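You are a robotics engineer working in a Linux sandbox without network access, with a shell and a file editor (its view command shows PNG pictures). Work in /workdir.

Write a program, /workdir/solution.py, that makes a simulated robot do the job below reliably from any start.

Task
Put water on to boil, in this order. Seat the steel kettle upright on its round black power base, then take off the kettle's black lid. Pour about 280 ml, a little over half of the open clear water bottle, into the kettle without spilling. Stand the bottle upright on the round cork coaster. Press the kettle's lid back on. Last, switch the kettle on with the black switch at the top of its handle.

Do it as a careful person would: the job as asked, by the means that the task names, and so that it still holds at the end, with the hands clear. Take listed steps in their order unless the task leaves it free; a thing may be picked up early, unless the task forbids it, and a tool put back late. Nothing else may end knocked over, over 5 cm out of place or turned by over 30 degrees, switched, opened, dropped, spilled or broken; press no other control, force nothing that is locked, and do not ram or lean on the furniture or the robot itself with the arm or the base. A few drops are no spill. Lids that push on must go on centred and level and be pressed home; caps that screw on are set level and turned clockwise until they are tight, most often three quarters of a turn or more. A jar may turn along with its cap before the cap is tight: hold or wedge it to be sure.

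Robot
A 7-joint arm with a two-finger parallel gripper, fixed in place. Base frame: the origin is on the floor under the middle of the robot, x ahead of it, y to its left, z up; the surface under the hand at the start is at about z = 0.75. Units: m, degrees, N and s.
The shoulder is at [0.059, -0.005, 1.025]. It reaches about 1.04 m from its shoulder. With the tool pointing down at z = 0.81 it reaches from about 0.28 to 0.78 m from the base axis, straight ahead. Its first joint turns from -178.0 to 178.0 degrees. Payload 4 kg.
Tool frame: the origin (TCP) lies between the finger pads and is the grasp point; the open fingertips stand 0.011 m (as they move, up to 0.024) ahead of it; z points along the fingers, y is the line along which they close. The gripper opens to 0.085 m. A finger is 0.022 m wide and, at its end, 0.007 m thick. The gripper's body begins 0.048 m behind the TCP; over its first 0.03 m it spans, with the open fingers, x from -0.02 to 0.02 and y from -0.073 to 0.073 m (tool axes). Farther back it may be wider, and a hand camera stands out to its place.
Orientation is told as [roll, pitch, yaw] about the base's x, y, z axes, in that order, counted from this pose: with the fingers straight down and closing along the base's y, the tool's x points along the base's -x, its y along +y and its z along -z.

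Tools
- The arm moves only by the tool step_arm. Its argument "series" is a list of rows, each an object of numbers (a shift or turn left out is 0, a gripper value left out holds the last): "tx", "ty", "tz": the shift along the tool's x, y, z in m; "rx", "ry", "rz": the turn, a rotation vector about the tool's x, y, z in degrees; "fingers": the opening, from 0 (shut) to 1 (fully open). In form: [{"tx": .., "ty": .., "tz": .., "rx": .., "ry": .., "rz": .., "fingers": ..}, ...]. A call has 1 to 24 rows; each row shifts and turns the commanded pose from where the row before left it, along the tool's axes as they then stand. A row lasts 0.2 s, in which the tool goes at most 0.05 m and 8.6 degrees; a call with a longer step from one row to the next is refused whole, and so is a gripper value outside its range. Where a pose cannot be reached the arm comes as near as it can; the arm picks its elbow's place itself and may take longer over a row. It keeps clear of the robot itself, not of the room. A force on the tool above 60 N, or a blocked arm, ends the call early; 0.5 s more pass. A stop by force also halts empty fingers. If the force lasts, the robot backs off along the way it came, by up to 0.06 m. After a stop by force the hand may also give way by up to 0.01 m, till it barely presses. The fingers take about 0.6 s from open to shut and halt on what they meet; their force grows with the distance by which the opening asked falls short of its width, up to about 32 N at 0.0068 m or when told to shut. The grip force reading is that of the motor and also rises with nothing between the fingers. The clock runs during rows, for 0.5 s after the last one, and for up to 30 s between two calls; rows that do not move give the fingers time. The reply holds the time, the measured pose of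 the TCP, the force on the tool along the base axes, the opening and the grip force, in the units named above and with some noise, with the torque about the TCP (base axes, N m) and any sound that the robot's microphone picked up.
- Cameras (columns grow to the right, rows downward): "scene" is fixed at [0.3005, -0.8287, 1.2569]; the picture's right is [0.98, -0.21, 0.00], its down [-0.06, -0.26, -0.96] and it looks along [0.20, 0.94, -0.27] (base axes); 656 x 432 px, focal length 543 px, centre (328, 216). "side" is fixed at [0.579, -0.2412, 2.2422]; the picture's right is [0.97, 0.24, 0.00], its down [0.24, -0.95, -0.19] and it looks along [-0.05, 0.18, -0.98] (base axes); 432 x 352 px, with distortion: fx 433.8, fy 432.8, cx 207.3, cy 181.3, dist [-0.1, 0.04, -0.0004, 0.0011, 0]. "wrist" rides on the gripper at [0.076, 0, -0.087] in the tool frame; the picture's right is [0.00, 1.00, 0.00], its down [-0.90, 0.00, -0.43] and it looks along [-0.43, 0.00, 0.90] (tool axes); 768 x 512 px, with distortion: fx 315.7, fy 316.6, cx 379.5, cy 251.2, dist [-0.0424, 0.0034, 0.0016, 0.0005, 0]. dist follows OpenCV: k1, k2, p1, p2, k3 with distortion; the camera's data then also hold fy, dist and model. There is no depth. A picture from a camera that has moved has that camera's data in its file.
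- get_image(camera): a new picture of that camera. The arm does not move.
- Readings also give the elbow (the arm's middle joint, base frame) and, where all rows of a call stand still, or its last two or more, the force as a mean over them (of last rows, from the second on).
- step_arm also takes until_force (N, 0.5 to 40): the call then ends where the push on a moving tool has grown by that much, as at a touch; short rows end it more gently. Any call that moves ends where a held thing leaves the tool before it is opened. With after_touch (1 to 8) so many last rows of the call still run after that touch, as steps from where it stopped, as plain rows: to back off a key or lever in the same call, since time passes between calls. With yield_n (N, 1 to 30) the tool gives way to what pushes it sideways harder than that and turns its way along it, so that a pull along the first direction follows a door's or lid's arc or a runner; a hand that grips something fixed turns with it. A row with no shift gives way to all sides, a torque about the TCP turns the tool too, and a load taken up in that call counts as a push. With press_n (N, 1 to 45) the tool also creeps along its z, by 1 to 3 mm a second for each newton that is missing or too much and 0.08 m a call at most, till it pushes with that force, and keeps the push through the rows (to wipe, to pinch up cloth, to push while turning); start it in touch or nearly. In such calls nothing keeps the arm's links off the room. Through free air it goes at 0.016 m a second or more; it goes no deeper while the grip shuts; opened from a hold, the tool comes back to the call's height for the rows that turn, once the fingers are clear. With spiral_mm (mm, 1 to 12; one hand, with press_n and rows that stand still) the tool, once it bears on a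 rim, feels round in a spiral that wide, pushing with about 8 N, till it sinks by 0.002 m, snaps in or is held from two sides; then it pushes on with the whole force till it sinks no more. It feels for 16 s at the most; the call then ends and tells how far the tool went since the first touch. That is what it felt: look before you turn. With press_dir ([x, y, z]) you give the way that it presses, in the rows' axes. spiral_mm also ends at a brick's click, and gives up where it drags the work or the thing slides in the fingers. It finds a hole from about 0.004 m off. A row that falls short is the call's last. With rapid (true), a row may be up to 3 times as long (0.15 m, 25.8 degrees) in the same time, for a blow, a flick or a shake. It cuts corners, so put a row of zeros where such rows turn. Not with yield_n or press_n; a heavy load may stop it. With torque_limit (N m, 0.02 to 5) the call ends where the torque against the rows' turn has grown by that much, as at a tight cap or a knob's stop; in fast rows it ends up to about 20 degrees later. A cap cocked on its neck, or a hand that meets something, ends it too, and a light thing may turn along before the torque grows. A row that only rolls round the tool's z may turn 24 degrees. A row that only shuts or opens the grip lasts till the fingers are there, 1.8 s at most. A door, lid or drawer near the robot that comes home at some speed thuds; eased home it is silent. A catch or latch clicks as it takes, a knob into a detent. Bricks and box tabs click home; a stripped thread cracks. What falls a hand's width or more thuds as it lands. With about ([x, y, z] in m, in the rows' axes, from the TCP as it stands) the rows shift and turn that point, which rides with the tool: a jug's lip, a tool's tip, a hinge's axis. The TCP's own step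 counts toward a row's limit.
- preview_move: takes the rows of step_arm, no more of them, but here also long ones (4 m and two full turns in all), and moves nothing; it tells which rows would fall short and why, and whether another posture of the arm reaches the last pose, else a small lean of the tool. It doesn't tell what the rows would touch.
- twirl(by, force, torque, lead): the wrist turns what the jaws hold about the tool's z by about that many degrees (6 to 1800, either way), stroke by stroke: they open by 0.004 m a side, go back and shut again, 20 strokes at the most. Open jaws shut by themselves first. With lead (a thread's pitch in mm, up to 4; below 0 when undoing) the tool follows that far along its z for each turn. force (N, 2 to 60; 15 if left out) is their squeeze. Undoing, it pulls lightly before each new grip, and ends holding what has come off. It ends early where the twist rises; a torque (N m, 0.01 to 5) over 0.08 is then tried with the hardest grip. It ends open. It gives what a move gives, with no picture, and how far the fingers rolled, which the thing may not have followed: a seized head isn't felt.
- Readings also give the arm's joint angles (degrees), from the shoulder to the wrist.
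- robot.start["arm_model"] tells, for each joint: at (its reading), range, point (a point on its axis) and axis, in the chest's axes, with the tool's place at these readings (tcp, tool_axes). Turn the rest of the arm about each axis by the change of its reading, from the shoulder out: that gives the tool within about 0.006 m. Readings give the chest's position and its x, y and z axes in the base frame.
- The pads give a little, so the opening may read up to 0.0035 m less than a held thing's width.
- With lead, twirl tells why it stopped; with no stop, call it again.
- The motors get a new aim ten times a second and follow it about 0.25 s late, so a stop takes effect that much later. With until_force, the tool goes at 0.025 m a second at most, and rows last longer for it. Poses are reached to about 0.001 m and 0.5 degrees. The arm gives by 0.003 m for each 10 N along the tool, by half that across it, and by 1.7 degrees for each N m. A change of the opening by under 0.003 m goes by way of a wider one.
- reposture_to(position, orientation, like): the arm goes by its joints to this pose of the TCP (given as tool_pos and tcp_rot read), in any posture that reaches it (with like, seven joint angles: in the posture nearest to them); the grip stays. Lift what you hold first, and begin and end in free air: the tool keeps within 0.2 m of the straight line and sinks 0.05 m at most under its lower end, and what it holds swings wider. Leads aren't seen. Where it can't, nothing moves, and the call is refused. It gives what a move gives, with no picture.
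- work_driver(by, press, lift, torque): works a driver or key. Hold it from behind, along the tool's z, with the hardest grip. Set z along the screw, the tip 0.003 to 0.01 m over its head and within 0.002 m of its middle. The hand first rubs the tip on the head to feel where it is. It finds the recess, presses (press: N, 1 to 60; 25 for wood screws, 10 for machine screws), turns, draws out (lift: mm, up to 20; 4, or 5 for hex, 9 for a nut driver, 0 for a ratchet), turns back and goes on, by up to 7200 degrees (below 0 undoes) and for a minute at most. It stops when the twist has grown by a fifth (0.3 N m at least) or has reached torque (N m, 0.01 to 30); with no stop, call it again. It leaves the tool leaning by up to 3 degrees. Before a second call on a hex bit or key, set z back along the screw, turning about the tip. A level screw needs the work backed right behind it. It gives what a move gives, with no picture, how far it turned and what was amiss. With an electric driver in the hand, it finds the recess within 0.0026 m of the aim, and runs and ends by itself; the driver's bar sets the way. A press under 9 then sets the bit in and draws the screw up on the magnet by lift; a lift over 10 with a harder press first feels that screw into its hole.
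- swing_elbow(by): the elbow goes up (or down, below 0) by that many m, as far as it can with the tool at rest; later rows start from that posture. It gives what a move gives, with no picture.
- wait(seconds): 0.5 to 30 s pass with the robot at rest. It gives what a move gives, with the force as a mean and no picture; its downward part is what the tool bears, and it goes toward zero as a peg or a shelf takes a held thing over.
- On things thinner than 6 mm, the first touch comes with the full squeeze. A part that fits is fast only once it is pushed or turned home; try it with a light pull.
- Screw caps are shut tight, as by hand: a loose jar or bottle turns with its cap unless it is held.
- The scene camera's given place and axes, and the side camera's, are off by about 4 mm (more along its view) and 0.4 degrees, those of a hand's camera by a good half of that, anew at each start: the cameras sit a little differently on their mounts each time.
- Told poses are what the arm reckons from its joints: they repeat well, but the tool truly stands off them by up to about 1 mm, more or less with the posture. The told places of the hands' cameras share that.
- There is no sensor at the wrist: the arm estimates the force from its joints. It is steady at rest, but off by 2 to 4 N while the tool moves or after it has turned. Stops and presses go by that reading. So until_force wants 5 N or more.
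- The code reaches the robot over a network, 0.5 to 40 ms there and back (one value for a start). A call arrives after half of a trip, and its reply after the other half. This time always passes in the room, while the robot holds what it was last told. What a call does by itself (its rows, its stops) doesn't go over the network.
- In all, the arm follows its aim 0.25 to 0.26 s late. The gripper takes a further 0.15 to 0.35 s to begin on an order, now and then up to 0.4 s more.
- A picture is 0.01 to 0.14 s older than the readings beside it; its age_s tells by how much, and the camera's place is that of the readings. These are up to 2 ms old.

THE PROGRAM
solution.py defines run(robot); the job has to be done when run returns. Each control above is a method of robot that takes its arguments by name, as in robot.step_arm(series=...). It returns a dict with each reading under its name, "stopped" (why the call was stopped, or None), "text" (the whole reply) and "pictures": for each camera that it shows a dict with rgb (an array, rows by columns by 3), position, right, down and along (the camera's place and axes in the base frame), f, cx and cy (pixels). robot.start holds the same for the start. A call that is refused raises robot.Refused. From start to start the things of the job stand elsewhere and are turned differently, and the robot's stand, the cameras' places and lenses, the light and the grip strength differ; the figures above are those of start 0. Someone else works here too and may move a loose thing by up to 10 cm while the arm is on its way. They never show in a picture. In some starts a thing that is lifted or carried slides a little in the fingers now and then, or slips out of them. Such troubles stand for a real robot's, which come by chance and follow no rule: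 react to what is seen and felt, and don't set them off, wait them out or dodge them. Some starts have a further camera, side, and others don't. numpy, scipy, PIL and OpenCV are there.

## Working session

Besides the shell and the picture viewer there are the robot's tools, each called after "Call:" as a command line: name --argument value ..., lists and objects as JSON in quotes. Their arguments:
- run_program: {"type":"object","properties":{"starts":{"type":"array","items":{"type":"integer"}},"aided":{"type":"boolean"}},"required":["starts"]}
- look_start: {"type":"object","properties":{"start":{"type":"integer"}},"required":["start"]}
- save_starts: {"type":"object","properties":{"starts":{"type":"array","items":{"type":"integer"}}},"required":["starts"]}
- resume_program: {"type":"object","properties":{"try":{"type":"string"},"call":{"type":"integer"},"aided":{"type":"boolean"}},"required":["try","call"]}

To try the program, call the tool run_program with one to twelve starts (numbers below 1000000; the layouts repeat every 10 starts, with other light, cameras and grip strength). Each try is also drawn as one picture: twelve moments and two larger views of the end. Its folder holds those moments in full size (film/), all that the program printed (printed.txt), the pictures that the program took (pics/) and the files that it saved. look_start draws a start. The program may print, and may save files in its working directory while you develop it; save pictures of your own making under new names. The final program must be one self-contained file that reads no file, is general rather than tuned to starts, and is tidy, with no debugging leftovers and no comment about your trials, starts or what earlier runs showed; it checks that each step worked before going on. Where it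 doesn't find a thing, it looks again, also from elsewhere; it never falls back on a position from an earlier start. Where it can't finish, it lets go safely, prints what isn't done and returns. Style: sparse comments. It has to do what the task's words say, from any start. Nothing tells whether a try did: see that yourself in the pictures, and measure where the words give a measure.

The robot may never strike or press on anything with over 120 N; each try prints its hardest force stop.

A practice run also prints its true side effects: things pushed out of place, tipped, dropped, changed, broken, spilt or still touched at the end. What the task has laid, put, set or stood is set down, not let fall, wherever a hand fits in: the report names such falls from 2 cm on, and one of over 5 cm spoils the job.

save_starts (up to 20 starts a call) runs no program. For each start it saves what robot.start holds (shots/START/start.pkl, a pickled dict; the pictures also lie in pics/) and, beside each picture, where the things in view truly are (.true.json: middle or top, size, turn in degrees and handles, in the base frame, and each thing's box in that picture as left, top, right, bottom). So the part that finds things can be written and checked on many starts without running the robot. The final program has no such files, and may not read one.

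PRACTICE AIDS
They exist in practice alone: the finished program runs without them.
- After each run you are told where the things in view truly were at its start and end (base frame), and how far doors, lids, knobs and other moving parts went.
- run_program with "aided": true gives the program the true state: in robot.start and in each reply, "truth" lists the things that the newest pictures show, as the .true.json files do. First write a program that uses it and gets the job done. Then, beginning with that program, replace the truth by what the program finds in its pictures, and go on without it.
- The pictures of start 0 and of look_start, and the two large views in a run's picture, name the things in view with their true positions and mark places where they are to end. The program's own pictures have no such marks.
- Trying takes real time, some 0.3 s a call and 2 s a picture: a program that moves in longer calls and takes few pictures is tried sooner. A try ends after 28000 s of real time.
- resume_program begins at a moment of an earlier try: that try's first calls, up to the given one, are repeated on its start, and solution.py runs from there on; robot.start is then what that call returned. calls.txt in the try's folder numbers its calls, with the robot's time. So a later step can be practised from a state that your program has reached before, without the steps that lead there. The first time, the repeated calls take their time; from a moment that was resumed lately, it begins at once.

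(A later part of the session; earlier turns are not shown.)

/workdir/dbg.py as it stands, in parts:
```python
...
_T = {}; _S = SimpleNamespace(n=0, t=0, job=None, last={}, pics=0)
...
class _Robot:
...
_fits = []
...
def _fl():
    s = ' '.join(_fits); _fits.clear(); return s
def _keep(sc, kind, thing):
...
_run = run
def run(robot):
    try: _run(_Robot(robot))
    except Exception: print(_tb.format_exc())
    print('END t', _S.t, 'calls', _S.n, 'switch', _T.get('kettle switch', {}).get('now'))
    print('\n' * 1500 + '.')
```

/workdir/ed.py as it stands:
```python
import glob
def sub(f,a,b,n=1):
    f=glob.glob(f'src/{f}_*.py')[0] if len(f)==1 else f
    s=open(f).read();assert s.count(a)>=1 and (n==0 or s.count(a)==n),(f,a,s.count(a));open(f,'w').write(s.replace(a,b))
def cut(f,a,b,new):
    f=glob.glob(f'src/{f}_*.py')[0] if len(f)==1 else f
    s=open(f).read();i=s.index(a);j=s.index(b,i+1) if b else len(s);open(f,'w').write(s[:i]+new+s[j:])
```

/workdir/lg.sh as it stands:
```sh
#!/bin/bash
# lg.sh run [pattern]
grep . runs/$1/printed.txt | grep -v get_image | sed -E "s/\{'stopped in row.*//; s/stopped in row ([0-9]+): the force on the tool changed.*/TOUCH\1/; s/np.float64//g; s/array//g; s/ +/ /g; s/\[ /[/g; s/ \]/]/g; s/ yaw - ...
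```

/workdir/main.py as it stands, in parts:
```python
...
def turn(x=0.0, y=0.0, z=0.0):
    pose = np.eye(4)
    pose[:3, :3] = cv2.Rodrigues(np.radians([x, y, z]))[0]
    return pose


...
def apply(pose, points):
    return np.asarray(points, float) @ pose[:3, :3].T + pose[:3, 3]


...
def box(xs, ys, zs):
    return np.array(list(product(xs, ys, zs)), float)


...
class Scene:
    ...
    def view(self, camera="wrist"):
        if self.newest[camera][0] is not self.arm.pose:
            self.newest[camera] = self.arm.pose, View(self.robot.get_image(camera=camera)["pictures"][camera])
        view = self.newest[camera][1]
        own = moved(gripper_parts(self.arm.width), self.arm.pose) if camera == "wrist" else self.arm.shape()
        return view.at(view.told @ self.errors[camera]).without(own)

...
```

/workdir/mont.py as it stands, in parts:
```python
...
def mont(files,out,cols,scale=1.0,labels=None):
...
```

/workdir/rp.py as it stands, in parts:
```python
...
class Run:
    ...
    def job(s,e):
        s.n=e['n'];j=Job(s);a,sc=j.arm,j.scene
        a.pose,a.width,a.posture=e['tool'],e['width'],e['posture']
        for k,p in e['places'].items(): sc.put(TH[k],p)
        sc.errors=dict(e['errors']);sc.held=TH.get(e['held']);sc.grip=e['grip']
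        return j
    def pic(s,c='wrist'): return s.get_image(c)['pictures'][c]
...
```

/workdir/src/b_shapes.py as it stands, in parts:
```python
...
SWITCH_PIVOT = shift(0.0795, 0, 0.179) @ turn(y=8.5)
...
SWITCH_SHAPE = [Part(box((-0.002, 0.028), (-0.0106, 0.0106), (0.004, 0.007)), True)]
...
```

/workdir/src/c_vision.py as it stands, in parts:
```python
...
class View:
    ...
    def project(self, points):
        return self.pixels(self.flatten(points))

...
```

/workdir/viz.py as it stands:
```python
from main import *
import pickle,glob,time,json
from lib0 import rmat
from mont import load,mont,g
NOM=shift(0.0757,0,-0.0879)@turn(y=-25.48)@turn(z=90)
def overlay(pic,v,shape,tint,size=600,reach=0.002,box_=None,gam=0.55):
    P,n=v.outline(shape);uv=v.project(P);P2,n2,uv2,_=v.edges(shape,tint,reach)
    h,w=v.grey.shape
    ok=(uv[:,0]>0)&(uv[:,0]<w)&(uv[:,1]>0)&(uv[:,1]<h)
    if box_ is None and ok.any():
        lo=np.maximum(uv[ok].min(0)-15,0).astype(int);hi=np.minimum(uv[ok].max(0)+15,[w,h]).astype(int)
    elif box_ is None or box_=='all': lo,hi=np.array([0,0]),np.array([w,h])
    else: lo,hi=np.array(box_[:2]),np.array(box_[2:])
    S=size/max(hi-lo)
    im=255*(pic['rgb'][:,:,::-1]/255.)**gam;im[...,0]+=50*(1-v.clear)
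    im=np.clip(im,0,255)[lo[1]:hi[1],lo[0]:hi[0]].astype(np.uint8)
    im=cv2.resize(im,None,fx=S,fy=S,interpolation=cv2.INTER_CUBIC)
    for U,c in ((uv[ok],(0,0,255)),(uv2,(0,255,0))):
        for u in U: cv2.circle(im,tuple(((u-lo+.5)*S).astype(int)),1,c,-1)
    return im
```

Call:
run_program --starts '[4,8,1,3,5,6]' --aided true

```text
start 4: the program ran to its end; ended at 233 s after 144 calls; force stops 0; side effects: none; picture: runs/013_start4/film.png
truly, at the start (base frame, m): steel kettle middle [0.644, 0.242, 0.839], turned 85.0 degrees; kettle base top [0.668, -0.015, 0.763], turned -20.0 degrees; water bottle middle [0.649, -0.271, 0.854], turned 173.0 degrees; coaster top [0.298, -0.078, 0.756], turned -96.0 degrees; kettle switch middle [0.65, 0.308, 0.93], turned to 0.0 degrees (shut 0.0, open 14.0); mug middle [0.515, -0.3, 0.797], turned -125.0 degrees; bottle cap middle [0.59, -0.16, 0.757], turned -90.0 degrees; coaster middle [0.298, -0.078, 0.753], turned -96.0 degrees
truly, at the end (base frame, m): steel kettle middle [0.682, 0.009, 0.852], turned 59.0 degrees; water bottle middle [0.299, -0.083, 0.86], turned 111.0 degrees; coaster top [0.298, -0.078, 0.756], turned -96.0 degrees; kettle switch middle [0.716, 0.066, 0.939], turned to 14.0 degrees (shut 0.0, open 14.0); kettle lid middle [0.669, -0.012, 0.925], turned 60.0 degrees; kettle base middle [0.668, -0.015, 0.761], turned 57.0 degrees; kettle cord middle [0.856, 0.02, 0.76]; white curtain middle [0.949, 0.136, 1.351], its own corners [[0.934, 0.487, 0.752], [1.019, -0.249, 0.751], [0.971, -0.162, 1.964], [0.929, 0.449, 1.965]], 5% lying open; socket lead middle [0.975, -0.127, 0.865]; bottle cap middle [0.59, -0.16, 0.757], turned -90.0 degrees
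truly, parts that move: kettle switch turns from 0 (shut) to 14 (open) degrees: 0 at the start, 0 to 14 on the way, 14 at the end; sundries drawer slides from 0 (shut) to 310 (open) mm: 0 at the start, 0 to 0 on the way, 0 at the end
.066 0.943] -> [0.716 0.066 0.939] tilt None yaw None
  #140 t229.9 step5 p[0.7217 0.071  1.011 ] F[0.9 0.1 0. ] w0.0000/21 q[  -7   49  -50   56 -127  -80  114]  
  #141 t230.9 wait0 p[0.7217 0.0712 1.0101] F[ 0.9 -0.5  0.6] w0.0000/20 q[  -7   49  -50   56 -127  -80  114]  {'mean force': [0.95, -0.1, 0.56]}
  #142 get_image wrist
 observe kettle True [1v 0.90/116 1v 0.90/116 1v 0.48/75 1v 0.38/54 1v 0.41/90 1v 0.66/63 3v 0.88/328] [ 0.6669 -0.0144  0.763 ] yaw 57.8 tilt 0.0 ERR [-1.   0.1  0. ] dyaw -1.2 truetilt 0
  #143 t232.8 step4 p[0.7207 0.0713 1.0703] F[ 0.9 -0.5 -0.5] w0.0000/20 q[  -4   47  -50   46 -128  -88  120]  
  #144 get_image wrist
 observe kettle True [1v 0.88/101 1v 0.88/101 1v 0.91/105 1v 0.39/70 1v 0.38/65 1v 0.62/41 3v 0.90/333] [ 0.6669 -0.0144  0.763 ] yaw 57.8 tilt 0.0 ERR [-1.   0.2  0. ] dyaw -1.2 truetilt 0
 stance kettle [3v 0.93/346] [ 0.6672 -0.0158  0.7625] yaw 58.1 tilt 0.5 ERR [-0.6 -1.2 -0.5] dyaw -0.9 truetilt 0
END t 232.8 calls 144 switch 14.0
















































































































































































































































































































































































































































































































































































































































































































































































































































































































































































































































































































































































































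











































































































































































































































































































































.

start 8: the program ran to its end; ended at 232 s after 148 calls; force stops 0; side effects: none; picture: runs/013_start8/film.png
truly, at the start (base frame, m): steel kettle middle [0.616, 0.09, 0.839], turned 149.0 degrees; kettle base top [0.806, -0.034, 0.763], turned 10.0 degrees; water bottle middle [0.541, -0.118, 0.854], turned -108.0 degrees; coaster top [0.353, -0.279, 0.756], turned 153.0 degrees; kettle switch middle [0.56, 0.124, 0.93], turned to 0.0 degrees (shut 0.0, open 14.0); kettle lid middle [0.638, 0.077, 0.912], turned 149.0 degrees
truly, at the end (base frame, m): steel kettle middle [0.783, -0.022, 0.852], turned 151.0 degrees; water bottle middle [0.354, -0.278, 0.86], turned -121.0 degrees; coaster top [0.353, -0.279, 0.756], turned 153.0 degrees; kettle switch middle [0.725, 0.01, 0.939], turned to 14.0 degrees (shut 0.0, open 14.0); kettle lid middle [0.805, -0.034, 0.925], turned 152.0 degrees; kettle base middle [0.806, -0.034, 0.761], turned 87.0 degrees; white curtain middle [0.949, 0.036, 1.351], its own corners [[0.934, 0.387, 0.752], [1.019, -0.349, 0.751], [0.971, -0.263, 1.964], [0.929, 0.349, 1.965]], 5% lying open; kettle cord middle [0.916, -0.023, 0.76]; bottle cap middle [0.59, -0.26, 0.757], turned -90.0 degrees; kettle plug middle [0.968, -0.222, 0.781], turned -90.0 degrees
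truly, parts that move: kettle switch turns from 0 (shut) to 14 (open) degrees: 0 at the start, 0 to 14 on the way, 14 at the end; cutlery drawer slides from 0 (shut) to 310 (open) mm: 0 at the start, 0 to 0 on the way, 0 at the end
ed [0.725 0.01  0.943] -> [0.725 0.01  0.939] tilt None yaw None
  #144 t229.2 step6 p[0.7188 0.0163 1.0126] F[ 1.  -1.1 -2.7] w0.0000/27 q[  7  38   0  61  12  65 -39]  
  #145 t230.3 wait0 p[0.7188 0.0162 1.0121] F[ 1.3 -0.9 -2.9] w0.0000/27 q[  7  38   0  61  12  65 -39]  {'mean force': [1.08, -0.88, -2.78]}
  #146 get_image wrist
 observe kettle True [1v 0.87/187 1v 0.87/187 1v 0.87/187 1v 0.83/148 1v 0.73/134 1v 0.44/122 3v 0.87/518] [ 0.806  -0.0329  0.763 ] yaw 151.3 tilt 0.0 ERR [-1.   2.4  0. ] dyaw 0.3 truetilt 0
  #147 t232.2 step4 p[0.7182 0.0161 1.0705] F[ 1.5 -1.  -3.1] w0.0000/27 q[  7  37   0  52  12  74 -37]  
  #148 get_image wrist
 observe kettle True [1v 0.88/148 1v 0.88/148 1v 0.59/118 1v 0.88/148 1v 0.35/69 1v 0.28/59 3v 0.87/521] [ 0.8061 -0.0329  0.763 ] yaw 151.3 tilt 0.0 ERR [-1.   2.4  0. ] dyaw 0.3 truetilt 0
 stance kettle [3v 0.93/543] [ 0.8084 -0.0342  0.7608] yaw 151.2 tilt 0.9 ERR [ 1.3  1.2 -2.2] dyaw 0.2 truetilt 0
END t 232.2 calls 148 switch 14.0

















































































































































































































































































































































































































































































































































































































































































































































































































































































































































































































































































































































































































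










































































































































































































































































































































.

start 1: the program ran to its end; ended at 255 s after 161 calls; force stops 0; side effects: none; picture: runs/013_start1/film.png
truly, at the start (base frame, m): steel kettle middle [0.557, 0.095, 0.839], turned 148.0 degrees; kettle base top [0.833, 0.102, 0.763], turned 167.0 degrees; water bottle middle [0.689, -0.306, 0.854], turned -54.0 degrees; coaster top [0.296, 0.047, 0.756], turned -152.0 degrees; kettle switch middle [0.501, 0.13, 0.93], turned to 0.0 degrees (shut 0.0, open 14.0); kettle lid middle [0.578, 0.081, 0.912], turned 148.0 degrees
truly, at the end (base frame, m): steel kettle middle [0.811, 0.111, 0.852], turned 152.0 degrees; kettle base top [0.833, 0.102, 0.763], turned 167.0 degrees; water bottle middle [0.298, 0.046, 0.86], turned 59.0 degrees; coaster top [0.296, 0.047, 0.756], turned -152.0 degrees; kettle switch middle [0.752, 0.142, 0.939], turned to 14.0 degrees (shut 0.0, open 14.0); kettle lid middle [0.833, 0.1, 0.925], turned 152.0 degrees; kettle base middle [0.833, 0.102, 0.761], turned -116.0 degrees; white curtain middle [0.999, 0.086, 1.351], its own corners [[0.984, 0.437, 0.752], [1.069, -0.299, 0.751], [1.021, -0.213, 1.964], [0.979, 0.399, 1.965]], 5% lying open; kettle cord middle [0.918, -0.035, 0.76]; white tray middle [0.726, 0.429, 0.758], turned -88.0 degrees; face cloth middle [0.724, 0.442, 0.764], its own corners [[0.589, 0.396, 0.773], [0.591, 0.487, 0.773], [0.853, 0.486,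 0.77], [0.85, 0.394, 0.767]], 36% lying open
truly, parts that move: kettle switch turns from 0 (shut) to 14 (open) degrees: 0 at the start, 0 to 14 on the way, 14 at the end
  -0.1 -1.3] w0.0000/13 q[ 14  44   1  59   4  58 -13]  {'heard': 'click'}
  #157 t251.7 step6 p[0.7458 0.1446 1.0122] F[-1.6 -0.2 -1.1] w0.0000/14 q[ 13  42   0  54   4  64 -12]  
  #158 t252.7 wait0 p[0.7458 0.1445 1.0119] F[-0.8 -0.1 -0.7] w0.0000/13 q[ 13  42   0  54   4  64 -12]  {'mean force': [-1.05, -0.18, -1.05]}
  #159 get_image wrist
 observe kettle True [1v 0.83/166 1v 0.83/166 1v 0.84/169 1v 0.55/163 1v 0.28/72 1v 0.36/79 3v 0.80/443] [0.8346 0.098  0.763 ] yaw 152.5 tilt 0.0 ERR [-0.7 -0.1  0. ] dyaw 0.5 truetilt 0
  #160 t254.6 step4 p[0.7452 0.1443 1.0702] F[-0.7 -0.5 -1.7] w0.0000/14 q[ 13  42   0  44   3  75 -11]  
  #161 get_image wrist
 observe kettle True [1v 0.95/145 1v 0.96/146 1v 0.97/147 1v 0.50/111 1v 0.35/73 1v 0.35/68 3v 0.79/435] [0.8346 0.0981 0.763 ] yaw 152.5 tilt 0.0 ERR [-0.7  0.1  0. ] dyaw 0.5 truetilt 0
 stance kettle [3v 0.93/505] [0.8343 0.095  0.7599] yaw 152.4 tilt 1.0 ERR [-1.  -3.1 -3.1] dyaw 0.4 truetilt 0
END t 254.6 calls 161 switch 14.0










































































































































































































































































































































































































































































































































































































































































































































































































































































































































































































































































































































































































































































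

















































































































































































































































































.

start 3: the program ran to its end; ended at 239 s after 163 calls; force stops 0; side effects: none; picture: runs/013_start3/film.png
truly, at the start (base frame, m): steel kettle middle [0.56, 0.127, 0.839], turned 90.0 degrees; kettle base top [0.714, 0.091, 0.763], turned 166.0 degrees; water bottle middle [0.645, -0.14, 0.854], turned -72.0 degrees; coaster top [0.442, -0.242, 0.756], turned -70.0 degrees; kettle switch middle [0.56, 0.193, 0.93], turned to 0.0 degrees (shut 0.0, open 14.0); kettle lid middle [0.56, 0.102, 0.912], turned 90.0 degrees
truly, at the end (base frame, m): steel kettle middle [0.7, 0.108, 0.852], turned 137.0 degrees; water bottle middle [0.442, -0.241, 0.86], turned -116.0 degrees; coaster top [0.442, -0.242, 0.756], turned -70.0 degrees; kettle switch middle [0.652, 0.152, 0.939], turned to 14.0 degrees (shut 0.0, open 14.0); kettle lid middle [0.72, 0.092, 0.924], turned 152.0 degrees; kettle base middle [0.714, 0.091, 0.761], turned -117.0 degrees; white tray middle [0.726, 0.379, 0.758], turned -88.0 degrees; face cloth middle [0.724, 0.392, 0.764], its own corners [[0.589, 0.346, 0.773], [0.591, 0.437, 0.773], [0.853, 0.436, 0.77], [0.85, 0.344, 0.767]], 36% lying open; kettle cord middle [0.841, -0.086, 0.769]
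truly, parts that move: kettle switch turns from 0 (shut) to 14 (open) degrees: 0 at the start, 0 to 14 on the way, 14 at the end; cutlery drawer slides from 0 (shut) to 310 (open) mm: 0 at the start, 0 to 0 on the way, 0 at the end; sundries drawer slides from 0 (shut) to 310 (open) mm: 0 at the start, 0 to 0 on the way, 0 at the end
 1.0125] F[-0.3  0.1 -1.6] w0.0000/26 q[ 25  36   2  66  18  71 -70]  
  #158 t236.1 wait0 p[0.6468 0.157  1.0118] F[-0.4 -0.2 -1.3] w0.0000/27 q[ 25  36   2  66  18  71 -70]  {'mean force': [-0.28, -0.1, -1.38]}
  #159 get_image wrist
  #160 get_image scene
  #161 get_image side
 observe kettle True [1v 0.76/149 1v 0.76/149 1v 0.76/149 1v 0.42/75 1v 0.83/147 1v 0.52/98 3v 0.79/245 3v 0.79/245 3v 0.79/245 3v 0.30/103 3v 0.32/117 3v 0.46/149 1v 0.75/148] [0.7226 0.091  0.763 ] yaw 139.0 tilt 0.0 ERR [2.5 1.7 0. ] dyaw 2.0 truetilt 0
  #162 t238.8 step4 p[0.646  0.1567 1.0704] F[ 1.5 -0.6 -0.2] w0.0000/27 q[ 25  35   2  57  17  80 -66]  
  #163 get_image wrist
 observe kettle True [1v 0.93/142 1v 0.93/142 1v 0.93/142 1v 0.45/91 1v 0.55/111 1v 0.47/99 3v 0.82/344] [0.7226 0.0911 0.763 ] yaw 138.9 tilt 0.0 ERR [2.4 1.8 0. ] dyaw 1.9 truetilt 0
 stance kettle [3v 0.91/382] [0.7227 0.0893 0.7603] yaw 139.0 tilt 0.6 ERR [ 2.6  0.  -2.7] dyaw 2.0 truetilt 0
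END t 238.8 calls 163 switch 14.0




























































































































































































































































































































































































































































































































































































































































































































































































































































































































































































































































































































































































































































































































































































































































































































































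.

start 5: the program ran to its end; ended at 254 s after 159 calls; force stops 0; side effects: none; picture: runs/013_start5/film.png
truly, at the start (base frame, m): steel kettle middle [0.545, 0.243, 0.839], turned 151.0 degrees; kettle base top [0.805, -0.001, 0.763], turned 5.0 degrees; water bottle middle [0.771, -0.349, 0.854], turned 27.0 degrees; coaster top [0.389, -0.191, 0.756], turned -153.0 degrees; kettle switch middle [0.487, 0.275, 0.93], turned to 0.0 degrees (shut 0.0, open 14.0); kettle lid middle [0.567, 0.231, 0.912], turned 151.0 degrees
truly, at the end (base frame, m): steel kettle middle [0.784, 0.004, 0.852], turned 168.0 degrees; kettle base top [0.805, -0.001, 0.763], turned 5.0 degrees; water bottle middle [0.39, -0.188, 0.86], turned -33.0 degrees; coaster top [0.389, -0.191, 0.756], turned -153.0 degrees; kettle switch middle [0.72, 0.017, 0.939], turned to 14.0 degrees (shut 0.0, open 14.0); kettle lid middle [0.809, -0.001, 0.925], turned 168.0 degrees; kettle base middle [0.805, -0.001, 0.761], turned 82.0 degrees; kettle cord middle [0.94, 0.017, 0.76]; bottle cap middle [0.64, -0.21, 0.757], turned -90.0 degrees; white curtain middle [0.999, 0.086, 1.351], its own corners [[0.984, 0.437, 0.752], [1.069, -0.299, 0.751], [1.021, -0.213, 1.964], [0.979, 0.399, 1.965]], 5% lying open; socket lead middle [1.025, -0.177, 0.865]
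truly, parts that move: kettle switch turns from 0 (shut) to 14 (open) degrees: 0 at the start, 0 to 14 on the way, 14 at the end
.7 -0.5  2. ] w0.0000/24 q[ 14  29  10  99  26  16 -42]  {'heard': 'click'}
  #155 t251.2 step6 p[0.706  0.0216 1.0113] F[ 0.7 -0.2  1. ] w0.0000/24 q[ 11  26   5  94  24  24 -37]  
  #156 t252.2 wait0 p[0.7059 0.0217 1.011 ] F[ 1.  -0.2  1.2] w0.0000/23 q[ 11  26   5  94  24  24 -37]  {'mean force': [0.86, -0.15, 1.03]}
  #157 get_image wrist
 observe kettle True [1v 0.98/112 1v 0.98/112 1v 0.52/108 1v 0.45/95 1v 0.31/62 1v 0.30/77 3v 0.97/304] [ 0.8124 -0.0005  0.763 ] yaw 168.2 tilt 0.0 ERR [1.5 1.2 0. ] dyaw 0.2 truetilt 0
  #158 t254.0 step4 p[0.7062 0.0215 1.0703] F[-0.5 -0.2  0.3] w0.0000/24 q[  9  22   2  87  20  34 -32]  
  #159 get_image wrist
 observe kettle True [1v 0.93/81 1v 0.94/82 1v 0.64/109 1v 0.48/82 1v 0.32/53 1v 0.34/52 3v 0.96/302] [ 0.8124 -0.0005  0.763 ] yaw 168.0 tilt 0.0 ERR [1.5 1.2 0. ] dyaw -0.0 truetilt 0
 stance kettle [3v 0.96/301] [ 0.8139 -0.0011  0.7625] yaw 168.0 tilt 0.5 ERR [ 3.   0.6 -0.5] dyaw -0.0 truetilt 0
END t 254.0 calls 159 switch 14.0
























































































































































































































































































































































































































































































































































































































































































































































































































































































































































































































































































































































































































































































































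



































































































































































































































.

start 6: the program ran to its end; ended at 255 s after 154 calls; force stops 0; side effects: none; picture: runs/013_start6/film.png
truly, at the start (base frame, m): steel kettle middle [0.51, 0.177, 0.839], turned 90.0 degrees; kettle base top [0.654, 0.196, 0.763], turned 150.0 degrees; water bottle middle [0.569, -0.049, 0.854], turned 132.0 degrees; coaster top [0.375, 0.012, 0.756], turned -156.0 degrees; kettle switch middle [0.51, 0.243, 0.93], turned to 0.0 degrees (shut 0.0, open 14.0); kettle lid middle [0.51, 0.152, 0.912], turned 90.0 degrees
truly, at the end (base frame, m): steel kettle middle [0.634, 0.206, 0.852], turned 153.0 degrees; water bottle middle [0.376, 0.013, 0.86], turned 162.0 degrees; coaster top [0.375, 0.012, 0.756], turned -156.0 degrees; kettle switch middle [0.575, 0.237, 0.939], turned to 14.0 degrees (shut 0.0, open 14.0); kettle lid middle [0.656, 0.195, 0.925], turned 152.0 degrees; kettle base middle [0.654, 0.196, 0.761], turned -133.0 degrees; face cloth middle [0.674, 0.442, 0.764], its own corners [[0.539, 0.396, 0.773], [0.541, 0.487, 0.773], [0.803, 0.486, 0.77], [0.8, 0.394, 0.767]], 36% lying open; white tray middle [0.676, 0.429, 0.758], turned -88.0 degrees; kettle cord middle [0.773, -0.004, 0.776]; coaster middle [0.375, 0.012, 0.753], turned -156.0 degrees
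truly, parts that move: kettle switch turns from 0 (shut) to 14 (open) degrees: 0 at the start, 0 to 14 on the way, 14 at the end; right wardrobe door turns from 0 (shut) to 86 (open) degrees: 0 at the start, 0 to 0 on the way, 0 at the end
  1.  0.4] w0.0000/18 q[ 36  31   2  82  19  58 -71]  {'heard': 'click'}
  #150 t252.1 step6 p[0.5696 0.2401 1.0118] F[ 1.   1.4 -2.8] w0.0000/18 q[ 36  29   2  77  18  65 -68]  
  #151 t253.1 wait0 p[0.5697 0.2401 1.0114] F[ 1.   0.9 -2.3] w0.0000/18 q[ 36  29   2  77  18  65 -68]  {'mean force': [0.92, 1.02, -2.34]}
  #152 get_image wrist
 observe kettle True [1v 0.76/156 1v 0.76/156 1v 0.75/155 1v 0.72/130 1v 0.33/84 1v 0.33/89 3v 0.81/471] [0.6574 0.1935 0.763 ] yaw 152.1 tilt 0.0 ERR [-1.1  0.   0. ] dyaw -0.9 truetilt 0
  #153 t254.9 step4 p[0.5695 0.2398 1.0705] F[-0.1  0.1 -2.1] w0.0000/18 q[ 36  28   2  69  17  75 -65]  
  #154 get_image wrist
 observe kettle True [1v 0.98/159 1v 0.98/159 1v 0.98/159 1v 0.41/87 1v 0.56/115 1v 0.48/101 3v 0.83/478] [0.6573 0.1935 0.763 ] yaw 152.1 tilt 0.0 ERR [-1.2 -0.   0. ] dyaw -0.9 truetilt 0
 stance kettle [3v 0.87/492] [0.6607 0.192  0.7606] yaw 152.5 tilt 1.1 ERR [ 2.2 -1.6 -2.4] dyaw -0.5 truetilt 0
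END t 254.9 calls 154 switch 14.0




























































































































































































































































































































































































































































































































































































































































































































































































































































































































































































































































































































































































































































































































































































































































































































































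.
```

```bash
cd /workdir && python3 - <<'P'
from ed import *
cut('dbg.py','def run(robot):',None,'''def run(robot):
    import contextlib
    with open('log.txt', 'w', buffering=1) as f, contextlib.redirect_stdout(f):
        try: _run(_Robot(robot))
        except Exception: print(_tb.format_exc())
        print('END t', _S.t, 'calls', _S.n, 'switch', _T.get('kettle switch', {}).get('now'))
    print(''.join(l for l in open('log.txt') if not l.startswith((' ', '==')))[-700:])
''')
sub('dbg.py','''    s = ' '.join(_fits); _fits.clear(); return s''','''    s = ' '.join(_fits if len(_fits) < 3 else [_fits[0], f'..{len(_fits)}..', _fits[-1]]); _fits.clear(); return s''')
P
for d in runs/01[23]*; do cp $d/printed.txt $d/log.txt; done; sed -i 's/printed.txt/log.txt/; s#s/ True//;#s/ True//; s/(\\[[0-9]v [0-9.\\/]+)( [0-9]v [0-9.\\/]+){2,}( [0-9]v [0-9.\\/]+\\])/\\1 ..\\3/;#' lg.sh; ./lg.sh 013_start3 | sed -n '/close_kettle/,$p' | cut -c1-150; grep -h poured runs/013*/log.txt; grep '!!' runs/013*/log.txt | grep -v 'switch moved' | cut -c10-150
```

```text
== close_kettle t=168.7
 plan cost 1.55 of 8 cpu 0.0 {posture: ([76, -15, 50, 96, 24, 61, -22])}
 #105 t175.4 repo0 p[0.4965 0.0589 1.2004] F[0.1 2.3 0.] w0.0851/0 q[71 -14 47 96 21 60 -20] 
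 obs open kettle [1v 0.92/121 .. 3v 0.93/180] [0.7167 0.084 0.763] yaw 136.8 ERR [1.9 0.1 0.] dyaw 0.8 tt 0
 obs lid [1v 1.00/72 .. 1v 1.00/72] [0.435 0.0561 0.75] yaw 89.3 ERR [0. -1.9 0.] dyaw -0.7 tt 0
 plan cost 2.09 of 68 cpu 0.2 {grasp: 180/22, posture: ([63, 21, 50, 88, 6, 85, -106]), height: 0.865, spot: [0. 0. 0.136]}
 #107 t181.4 repo0 p[0.4354 0.0856 1.0706] F[1.5 2.6 -1.6] w0.0851/0 q[63 20 49 88 6 85 -106] 
 #108 t182.5 step1 p[0.4355 0.0856 1.0706] F[1.8 2.2 -1.6] w0.0505/0 q[63 20 49 88 6 85 -106] {mean force: [1.68, 2.31, -1.66]}
 obs lid [1v 0.99/88 .. 2v 0.99/160] [0.4352 0.0557 0.75] yaw 89.5 ERR [0.2 -2.3 0.] dyaw -0.5 tt 0
 #110 t184.9 step8 p[0.4355 0.084 0.8641] F[0.9 2.4 0.6] w0.0505/0 q[56 36 42 108 -3 51 -107] 
 obs lid [1v 0.98/127 .. 3v 0.99/288] [0.4356 0.0557 0.75] yaw 89.2 ERR [0.6 -2.3 0.] dyaw -0.8 tt 0
 #112 t186.6 step4 p[0.4363 0.079 0.8487] F[-0.2 3. 0.7] w0.0505/0 q[55 38 42 109 -4 49 -106] 
 #113 t188.3 step6 p[0.4353 0.0589 0.8004] F[0.2 2.5 0.3] w0.0505/0 q[51 42 39 113 -7 40 -104] 
 #114 t189.4 step1 p[0.4353 0.059 0.8003] F[0.1 2.5 0.4] w0.0262/33 q[51 42 39 113 -7 39 -104] {mean force: [0.18, 2.43, 0.31]}
 #115 t191.0 step5 p[0.4351 0.0591 0.8206] F[0.3 1.8 -0.9] w0.0262/33 q[52 40 40 112 -6 42 -104] 
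 grip lid [1v 1.00/105 1v 1.00/105] slid [0.7 0.3 1.1] rot [-0.1 -0. 0.] tilt 0.4 ERR [0.4 -2.5 -0.6] dyaw -1.1 tt 0
 plan cost 0.53 of 2 cpu 0.0 {grasp: 180/22, height: 0.865, spot: [0. 0. 0.136]}
 #117 t193.7 step10 p[0.4358 0.0598 1.0098] F[-0.9 1.2 -0.9] w0.0262/33 q[59 22 48 97 5 73 -105] 
 #118 t195.6 step6 p[0.5543 0.0705 1.0099] F[1.1 2.4 -1.1] w0.0262/32 q[46 31 41 82 2 70 -82] 
 grip lid [1v 1.00/73 1v 1.00/73] slid [0.7 0.4 1.1] rot [-0.1 -0.4 0.1] tilt 0.7 ERR [0.8 -2.5 -1.2] dyaw -0.7 tt 0
 obs open kettle [1v 0.77/120 .. 3v 0.87/264] [0.716 0.0841 0.763] yaw 136.6 ERR [1.2 0.3 0.] dyaw 0.6 tt 0
 #120 t198.3 step8 p[0.7141 0.0865 1.01] F[-1.2 3.3 -0.3] w0.0262/33 q[29 43 29 56 -2 70 -52] 
 grip lid [1v 1.00/105 1v 1.00/105] slid [1.1 0.4 1.1] rot [0.3 -0.2 0.1] tilt 0.5 ERR [2.3 -1.2 -1.1] dyaw -1.0 tt 1
 obs open kettle [1v 0.00/0 .. 3v 0.26/35] [0.7244 0.0929 0.763] yaw 152.3 ERR [9.6 9. 0.] dyaw 16.3 tt 0
 plan cost 0.14 of 2 cpu 0.0 {grasp: 180/22, height: 0.865, spot: [0. 0. 0.136]}
 #124 t200.4 step3 p[0.7138 0.0863 1.0105] F[-0.4 3.8 -0.5] w0.0262/34 q[29 43 29 57 -2 70 -52] 
 #125 t201.5 step3 p[0.7139 0.0866 1.0105] F[-0.1 3.4 -0.4] w0.0262/33 q[29 43 29 57 -2 70 -52] 
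 grip lid [1v 1.00/90 1v 1.00/90] slid [1. 0.3 0.9] rot [0.5 -0.3 0.1] tilt 0.1 ERR [2. -1.9 -0.4] dyaw -1.1 tt 0
 obs open kettle [1v 0.00/0 .. 1v 0.00/0] [0.7244 0.0929 0.763] yaw 152.3 ERR [9.6 9. 0.] dyaw 16.3 tt 0
 #129 t203.7 step4 p[0.7207 0.0936 1.0096] F[0.7 2.7 -0.3] w0.0262/33 q[26 40 24 61 -2 63 -37] 
 grip lid [1v 0.99/104 1v 0.99/104] slid [1. 0.6 0.6] rot [0.2 -0.3 0.1] tilt 0.2 ERR [2.4 -0.8 -0.] dyaw -0.8 tt 1
 obs open kettle [1v 0.00/0 .. 1v 0.00/0] [0.7244 0.0929 0.763] yaw 152.3 ERR [9.6 9. 0.] dyaw 16.3 tt 0
 #133 t205.8 step3 p[0.7209 0.0948 0.996] F[0.9 3.8 1.1] w0.0262/33 q[26 40 23 63 -2 60 -37] 
 grip lid [1v 0.99/104 1v 0.99/104] slid [1.1 0.5 0.9] rot [0.4 -0.3 0.1] tilt 0.1 ERR [2.7 -0.7 -0.9] dyaw -0.4 tt 0
 #135 t207.1 step3 p[0.7196 0.0943 0.9857] F[0.6 2.7 0.1] w0.0262/33 q[26 41 23 65 -2 59 -37] 
 #136 t212.7 step24 p[0.7194 0.093 0.9479] F[-0.5 -2.8 0.7] w0.0262/32 q[27 42 24 69 -2 53 -39] TOUCH24
 !! steel kettle moved [0.695 0.103 0.852] -> [0.701 0.108 0.852] tilt 0 yaw 137.0
 !! kettle switch moved [0.647 0.149 0.943] -> [0.652 0.153 0.943] tilt None yaw None
 #137 t214.0 step1 p[0.7197 0.0946 0.947] F[-0.6 -0.9 -0.5] w0.0502/0 q[27 43 23 69 -2 53 -39] {mean force: [-0.72, -1.7, 0.4]}
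 #138 t215.9 step7 p[0.6961 0.1069 1.0126] F[0.5 -0.6 -2.3] w0.0502/0 q[29 37 24 67 0 61 -40] 
 obs kettle [1v 0.54/96 .. 3v 0.31/88] [0.7219 0.0914 0.763] yaw 138.6 ERR [1.8 2.2 0.] dyaw 1.6 tt 0
 #142 t218.6 step4 p[0.6956 0.1062 1.0686] F[0. -0.2 -0.7] w0.0502/0 q[28 36 24 59 0 70 -38] 
 obs kettle [1v 0.87/161 .. 3v 0.82/364] [0.7225 0.0908 0.763] yaw 138.5 ERR [2.4 1.5 0.] dyaw 1.5 tt 0
 stance kettle [3v 0.86/378] [0.7189 0.0889 0.7606] yaw 139.0 tilt 1.6 ERR [-1.2 -0.3 -2.4] dyaw 2.0 tt 0
== switch_on t=218.6
 plan cost 0.43 of 80 cpu 0.1 {touch: [0.1003 -0. 0.2089] yaw -0.0 tilt 160.0, posture: ([24, 35, 0, 56, 18, 80, -67])}
 #144 t221.5 repo0 p[0.6475 0.1577 1.07] F[0.6 -0.7 0.3] w0.0502/0 q[24 35 1 56 18 80 -67] 
 #145 t222.8 step1 p[0.6476 0.1576 1.07] F[0.9 -0.6 0.] w0.0000/26 q[24 35 1 56 18 80 -67] {mean force: [0.83, -0.66, 0.16]}
 obs kettle [1v 0.93/143 .. 3v 0.88/464] [0.7223 0.091 0.763] yaw 138.6 ERR [2.1 1.8 0.] dyaw 1.6 tt 0
 #147 t224.7 step4 p[0.6462 0.1568 1.0114] F[-0.8 0.5 -0.7] w0.0000/27 q[25 36 1 65 18 71 -70] 
 obs kettle [1v 0.79/155 .. 1v 0.79/156] [0.7226 0.0914 0.763] yaw 139.0 ERR [2.4 2.1 0.] dyaw 2.0 tt 0
 #151 t227.8 step6 p[0.6471 0.1578 0.9768] F[0.3 -0.3 0.3] w0.0000/26 q[25 37 2 69 19 66 -72] 
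 #152 t228.8 wait0 p[0.6472 0.1578 0.9771] F[0.4 -0.5 0.2] w0.0000/26 q[25 37 2 69 19 66 -72] {mean force: [0.27, -0.36, 0.27]}
 #153 t230.0 step3 p[0.6471 0.1569 0.9724] F[0.6 -0.4 0.1] w0.0000/26 q[25 37 2 70 19 65 -71] 
 #154 t231.1 step3 p[0.647 0.1567 0.9702] F[0.4 -0.7 0.8] w0.0000/26 q[25 38 2 70 19 64 -72] 
 #155 t232.2 step3 p[0.6465 0.1576 0.9695] F[0.9 -0.4 1.8] w0.0000/23 q[25 38 2 70 19 64 -72] 
 #156 t233.4 step3 p[0.6471 0.1569 0.9664] F[0. -0.3 0.7] w0.0000/27 q[25 38 2 71 19 64 -72] {heard: click}
 !! kettle switch moved [0.652 0.153 0.943] -> [0.652 0.152 0.939] tilt None yaw None
 #157 t235.1 step6 p[0.6465 0.1573 1.0125] F[-0.3 0.1 -1.6] w0.0000/26 q[25 36 2 66 18 71 -70] 
 #158 t236.1 wait0 p[0.6468 0.157 1.0118] F[-0.4 -0.2 -1.3] w0.0000/27 q[25 36 2 66 18 71 -70] {mean force: [-0.28, -0.1, -1.38]}
 obs kettle [1v 0.76/149 .. 1v 0.75/148] [0.7226 0.091 0.763] yaw 139.0 ERR [2.5 1.7 0.] dyaw 2.0 tt 0
 #162 t238.8 step4 p[0.646 0.1567 1.0704] F[1.5 -0.6 -0.2] w0.0000/27 q[25 35 2 57 17 80 -66] 
 obs kettle [1v 0.93/142 .. 3v 0.82/344] [0.7226 0.0911 0.763] yaw 138.9 ERR [2.4 1.8 0.] dyaw 1.9 tt 0
 stance kettle [3v 0.91/382] [0.7227 0.0893 0.7603] yaw 139.0 tilt 0.6 ERR [2.6 0. -2.7] dyaw 2.0 tt 0
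END t 238.8 calls 163 switch 14.0
.
poured 3.01
poured 3.4899999999999998
poured 3.3999999999999995
poured 3.71
poured 0.8100000000000005
poured 1.62
start3/log.txt:   !! steel kettle moved [0.695 0.103 0.852] -> [0.701 0.108 0.852] tilt 0 yaw 137.0
```

```bash
cd /workdir && cat > t13.py <<'P'
from rp import *
ims=[]
for name in sys.argv[1:]:
  r=Run(name)
  for e in r.log[-3:-1]:
    j=r.job(e);v=j.scene.view();T=r.log[-1]['places']['kettle']
    uv=v.project(apply(T@SWITCH_PIVOT,box((-.015,.045),(-.025,.025),(-.015,.008))));lo=np.maximum(uv.min(0),0).astype(int);hi=np.minimum(uv.max(0),[768,512]).astype(int)
    S=270/max(hi-lo);im=cv2.resize((255*(r.pic()['rgb'][lo[1]:hi[1],lo[0]:hi[0],::-1]/255.)**.45).astype(np.uint8),None,fx=S,fy=S,interpolation=cv2.INTER_CUBIC)
    for a,c in ((0,(0,0,255)),(14,(0,255,0))):
      for u in v.project(apply(T@SWITCH_PIVOT@turn(y=a),SWITCH_SHAPE[0].points)): cv2.circle(im,tuple(((u-lo+.5)*S).astype(int)),2,c,1)
    ims.append(im);print(e['T']['kettle switch']['now'],end=' ')
mont(ims,'v/a.png',6)
P
python3 t13.py 013_start{4,8,1,3,5,6}
```

```text
-0.0 14.0 -0.0 14.0 -0.0 14.0 -0.0 14.0 -0.0 14.0 -0.0 14.0 
```

View /workdir/v/a.png

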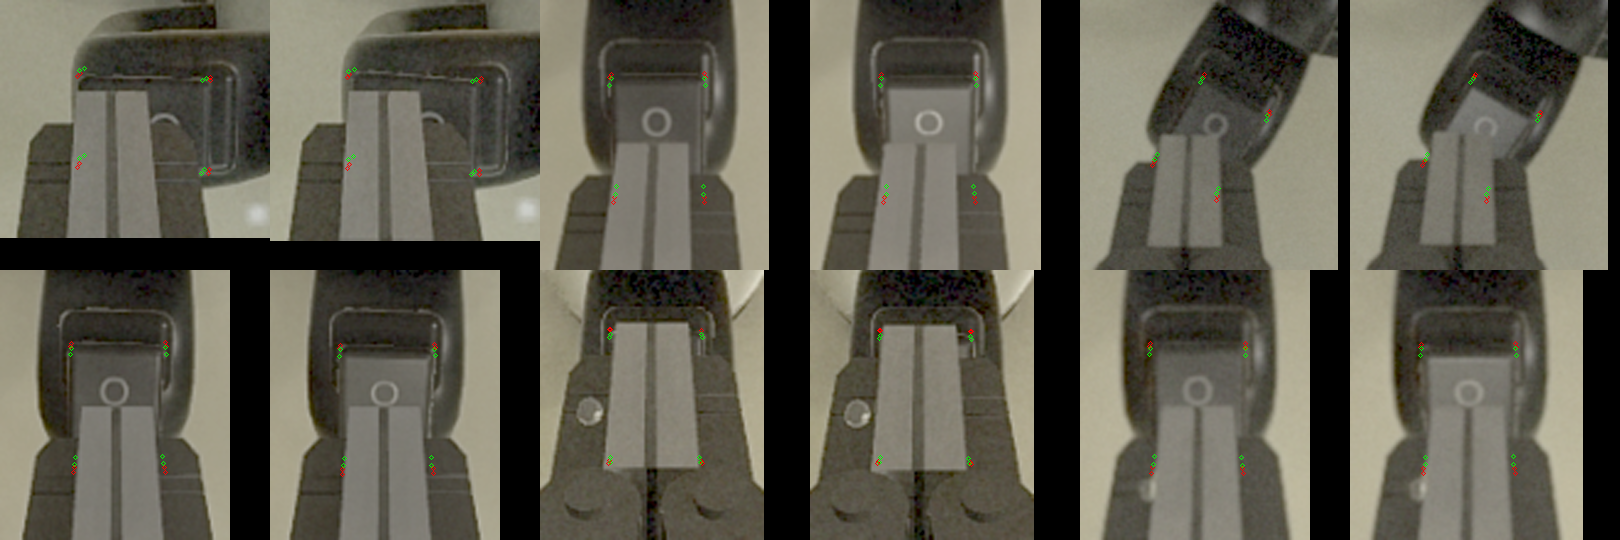

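```bash
cd /workdir && for s in 4 8 1 3 5 6; do echo S$s; ./lg.sh 013_start$s 'TOUCH|heard' | sed -E 's/ q\[[^]]*\]//; s/ t[0-9.]+ / /' ; grep -o "heard': '[a-z, ]*" runs/013_start$s/log.txt | tr '\n' ' '; done; grep -h stance runs/013*/log.txt | sed -E 's/.*tilt ([0-9.]+) ERR/\1/; s/dyaw.*//' | tr '\n' ' '
```

```text
S4
 #27 step15 p[0.7181 0.076 0.8768] F[1.1 1.6 -2.5] w0.0148/27 TOUCH11
 #43 step10 p[0.6696 -0.0124 1.0196] F[0.3 1.2 -1.7] w0.0260/27 {heard: pop}
 #53 step15 p[0.6051 0.2273 0.8009] F[-1.2 -0.6 1.4] w0.0260/27 TOUCH11
 #96 step15 p[0.2995 -0.082 0.8649] F[-0.1 1.1 -2.4] w0.0556/15 TOUCH10
 #125 step24 p[0.6693 -0.0143 0.9482] F[-0.5 1. -0.5] w0.0260/26 TOUCH23
 #139 step3 p[0.7214 0.0718 0.9713] F[0.1 -0.2 -0.5] w0.0000/20 {heard: click}
heard': 'pop heard': 'snap heard': 'click S8
 #27 step15 p[0.7162 0.0166 0.8679] F[2. 1. -2.6] w0.0149/33 TOUCH12
 #42 step1 p[0.8039 -0.0322 0.9488] F[0.7 -0.5 1.3] w0.0264/33 {mean force: [0.58, -0.43, 1.72], heard: pop}
 #53 step15 p[0.6877 -0.1661 0.7998] F[-1. 0.2 -1.4] w0.0264/33 TOUCH13
 #100 step15 p[0.357 -0.2735 0.8623] F[0. 0. -0.6] w0.0548/28 TOUCH11
 #127 step24 p[0.8039 -0.0307 0.9489] F[-0.1 -0.2 -1.4] w0.0264/33 TOUCH24
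 #143 step3 p[0.7178 0.0141 0.9657] F[1.5 -0.4 -1.6] w0.0000/26 {heard: click}
heard': 'pop heard': 'snap heard': 'click S1
 #40 step15 p[0.7424 0.1492 0.8677] F[0.1 2.1 -3.7] w0.0149/20 TOUCH14
 #41 step1 p[0.7431 0.1493 0.8671] F[-1.3 -0.1 -1.3] w0.0403/0 {mean force: [-2.51, 0.28, -1.74], heard: pop}
 #68 step15 p[0.7147 -0.0521 0.8026] F[1.1 1.3 0.] w0.0264/19 TOUCH12
 #111 step15 p[0.2968 0.0426 0.864] F[-0.6 -1.8 0.] w0.0564/17 TOUCH10
 #140 step24 p[0.8328 0.0994 0.9493] F[-0.5 -0.2 2.] w0.0264/20 TOUCH24
 #156 step3 p[0.746 0.1453 0.9674] F[0. -0.1 -1.3] w0.0000/13 {heard: click}
heard': 'pop heard': 'snap heard': 'click S3
 #12 step1 p[0.563 0.2015 0.8561] F[1.5 -0.5 2.5] w0.0148/32 {mean force: [0.96, 0.48, 2.48], heard: pop}
 #27 step15 p[0.6415 0.16 0.8682] F[1.7 0.4 -3.3] w0.0148/33 TOUCH13
 #55 step15 p[0.435 0.0589 0.8021] F[-0.2 1.2 -0.2] w0.0262/33 TOUCH11
 #100 step15 p[0.4417 -0.2398 0.8616] F[-0.3 1.5 -0.5] w0.0559/29 TOUCH11
 #136 step24 p[0.7194 0.093 0.9479] F[-0.5 -2.8 0.7] w0.0262/32 TOUCH24
 #156 step3 p[0.6471 0.1569 0.9664] F[0. -0.3 0.7] w0.0000/27 {heard: click}
heard': 'pop heard': 'click S5
 #38 step15 p[0.7093 0.0235 0.8678] F[-0.8 0. -3.5] w0.0148/29 TOUCH12
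 #54 step10 p[0.8094 -0.0005 1.0195] F[1. 1.8 -3.2] w0.0264/29 {heard: pop}
 #64 step15 p[0.6853 0.1952 0.8009] F[0. 0.1 1.4] w0.0264/28 TOUCH11
 #111 step15 p[0.3912 -0.1887 0.8634] F[0.3 0.3 0.4] w0.0560/24 TOUCH10
 #138 step24 p[0.8102 -0.0007 0.9482] F[-0.8 0. -0.1] w0.0260/29 TOUCH24
 #154 step3 p[0.7049 0.0201 0.9649] F[-0.7 -0.5 2.] w0.0000/24 {heard: click}
heard': 'pop heard': 'snap heard': 'click S6
 #35 step15 p[0.5668 0.2458 0.8705] F[-1.3 -0.3 -5.3] w0.0147/24 TOUCH12
 #36 step1 p[0.5666 0.2459 0.8706] F[-1.7 0. -1.4] w0.0400/0 {mean force: [-1.65, 0.02, -1.99], heard: pop}
 #63 step15 p[0.4346 0.4492 0.8006] F[0.1 0.3 0.6] w0.0265/24 TOUCH12
 #106 step15 p[0.3751 0.0094 0.8626] F[0.5 -1. 0.7] w0.0573/23 TOUCH10
 #133 step24 p[0.6561 0.1956 0.9493] F[0. 0.7 -0.3] w0.0260/24 TOUCH24
 #149 step3 p[0.5684 0.2403 0.9664] F[1. 1. 0.4] w0.0000/18 {heard: click}
heard': 'pop heard': 'snap heard': 'click 1.1 [-2.8 -1.1 -2.4]  0.5 [ 0.5 -2.4 -2.2]  1.4 [ 2.9  1.  -2.9]  1.0 [-1.  -3.1 -3.1]  1.0 [ 0.1 -1.3 -1.5]  0.4 [ 0.1 -1.6  0.7]  1.6 [-1.2 -0.3 -2.4]  0.6 [ 2.6  0.  -2.7]  0.2 [-1.5 -0.3 -1. ]  1.5 [-1.7 -3.3  1.3]  0.3 [-1.1  1.4 -1. ]  0.5 [-0.6 -1.2 -0.5]  1.1 [ 1.8 -2.2  0.1]  0.3 [3.  0.2 2.2]  0.3 [ 1.7  0.1 -1. ]  0.5 [ 3.   0.6 -0.5]  0.8 [-0.5 -0.1 -4.7]  0.1 [ 1.4 -0.6 -1.4]  0.5 [ 0.4  0.4 -2.2]  1.1 [ 2.2 -1.6 -2.4]  0.8 [ 1.1 -1.6 -1.1]  0.7 [ 0.9 -0.9  0.8]  0.9 [ 0.5  4.  -2.6]  0.9 [ 1.3  1.2 -2.2]  
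```

```bash
cd /workdir && for s in 013_start{4,8,1,3,5,6} 012_start{0,2,4,8}; do echo $s $(./lg.sh $s 'plan.*grasp: -?90.*height' | head -1 | sed 's/.*grasp/grasp/' | cut -c1-16) $(grep -B0 "pop" runs/$s/log.txt | cut -c1-20); done; ./lg.sh 013_start3 '^ #(9|10|11|12|13) |grip kettle' | cut -c1-130;  ./lg.sh 013_start1 '^ #(39|40|41|42) |grip kettle'| cut -c1-130; ./lg.sh 013_start6 '^ #(34|35|36|37) |grip kettle'| cut -c1-130
```

```text
013_start4 grasp: -90/60, p #43 t73.4 step10 p
013_start8 grasp: -90/48, p #42 t71.1 step1 p[
013_start1 grasp: -90/72, p #41 t71.0 step1 p[
013_start3 grasp: -90/48, p #12 t28.5 step1 p[
013_start5 grasp: -90/48, p #54 t101.8 step10
013_start6 grasp: -90/48, p #36 t64.3 step1 p[
012_start0 grasp: 90/60, po
012_start2 grasp: -90/48, p #26 t49.0 step1 p[
012_start4 grasp: -90/48, p
012_start8 grasp: -90/48, p #43 t70.5 step10 p
 #10 t25.6 step4 p[0.5192 0.2024 0.8625] F[1.3 1.6 1.8] w0.0403/0 q[17 42 -38 129 112 62 -141] 
 #11 t27.3 step6 p[0.5631 0.2021 0.8548] F[1.3 1.6 2.5] w0.0403/0 q[13 44 -36 124 116 58 -137] 
 #12 t28.5 step1 p[0.563 0.2015 0.8561] F[1.5 -0.5 2.5] w0.0148/32 q[13 44 -36 124 116 58 -137] {mean force: [0.96, 0.48, 2.48], h
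 #13 t30.0 step5 p[0.5623 0.2032 0.8757] F[-0.2 0.5 -4.3] w0.0148/33 q[13 40 -37 123 113 56 -134] 
 grip kettle [1v 0.86/143 1v 0.90/150] slid [-1.6 4.6 3.2] rot [-0.5 -0.3 1.2] tilt 0.9 ERR [3.8 2.9 -2.8] dyaw 1.1 tt 0
 grip kettle [1v 0.87/168 1v 0.91/175] slid [-2.4 3.8 2.7] rot [-0.2 -0.7 1.2] tilt 0.4 ERR [3.1 3.5 -2.4] dyaw 1.1 tt 1
 grip kettle [1v 0.88/186 1v 0.95/201] slid [-1.3 3.9 2.4] rot [0.3 -0.3 -1.4] tilt 1.0 ERR [0.2 2.8 -1.6] dyaw 0.4 tt 2
 grip kettle [1v 0.91/191 1v 0.96/200] slid [-1.1 3.7 2.6] rot [0.6 -0.1 -1.6] tilt 0.3 ERR [-0.3 2.5 -2.] dyaw 0.9 tt 1
 grip kettle [1v 0.78/189 1v 0.90/218] slid [-0.3 4.6 2.8] rot [0.1 0.3 -0.4] tilt 0.3 ERR [0.2 0.5 -2.7] dyaw 0.3 tt 0
 grip kettle [1v 0.85/192 1v 0.94/212] slid [0.1 4. 3.3] rot [0.7 0.2 -0.8] tilt 0.8 ERR [0.3 -1.4 -1.8] dyaw -0.2 tt 1
 grip kettle [1v 0.85/204 1v 0.90/219] slid [-0.1 4.2 2.8] rot [0.6 0.2 -1.6] tilt 0.5 ERR [-0.2 -1.1 -2.1] dyaw 0.2 tt 0
 grip kettle [1v 0.85/203 1v 0.93/224] slid [-0.1 4.3 2.9] rot [0.7 0. -1.9] tilt 0.4 ERR [0.2 -0.7 -2.4] dyaw -0.1 tt 1
 #39 t65.9 step3 p[0.7421 0.1485 0.8861] F[-0.1 -0.6 -4.9] w0.0149/20 q[-8 50 -5 82 -65 42 117] 
 #40 t69.1 step15 p[0.7424 0.1492 0.8677] F[0.1 2.1 -3.7] w0.0149/20 q[-9 52 -7 82 -66 41 121] TOUCH14
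 #41 t71.0 step1 p[0.7431 0.1493 0.8671] F[-1.3 -0.1 -1.3] w0.0403/0 q[-9 52 -7 82 -66 41 120] {mean force: [-2.51, 0.28, -1.74], 
 #42 t72.9 step7 p[0.7135 0.0968 0.8753] F[0. 1.1 -1.5] w0.0403/0 q[-15 49 -7 87 -65 44 125] 
 grip kettle [1v 0.81/130 1v 0.87/136] slid [-0.2 2. 1.7] rot [-0.5 -0.2 1.6] tilt 0.9 ERR [0.4 1.1 -2.5] dyaw -0.3 tt 0
 grip kettle [1v 0.88/153 1v 0.93/159] slid [0.3 1.8 2.] rot [-0.1 0.4 1.3] tilt 1.1 ERR [-0.8 -0.5 -0.9] dyaw -0.1 tt 1
 grip kettle [1v 0.81/184 1v 0.84/193] slid [1. 2.6 4.9] rot [2.3 0.8 -1.8] tilt 3.2 ERR [1.3 -2. -0.8] dyaw -0.7 tt 4
 grip kettle [1v 0.82/183 1v 0.76/174] slid [1.2 2.9 5.3] rot [2.8 1.5 -2.3] tilt 0.3 ERR [2.7 -2.9 -1.2] dyaw -1.0 tt 1
 #34 t60.1 step3 p[0.566 0.2465 0.8883] F[4.3 0.8 -6.2] w0.0147/24 q[-32 54 -60 117 145 6 -79] 
 #35 t63.0 step15 p[0.5668 0.2458 0.8705] F[-1.3 -0.3 -5.3] w0.0147/24 q[-32 58 -60 118 152 9 -83] TOUCH12
 #36 t64.3 step1 p[0.5666 0.2459 0.8706] F[-1.7 0. -1.4] w0.0400/0 q[-32 57 -60 117 151 8 -83] {mean force: [-1.65, 0.02, -1.99], 
 #37 t66.3 step7 p[0.5378 0.1927 0.8774] F[0.2 1. -0.9] w0.0405/0 q[-43 57 -63 123 152 6 -80] 
```

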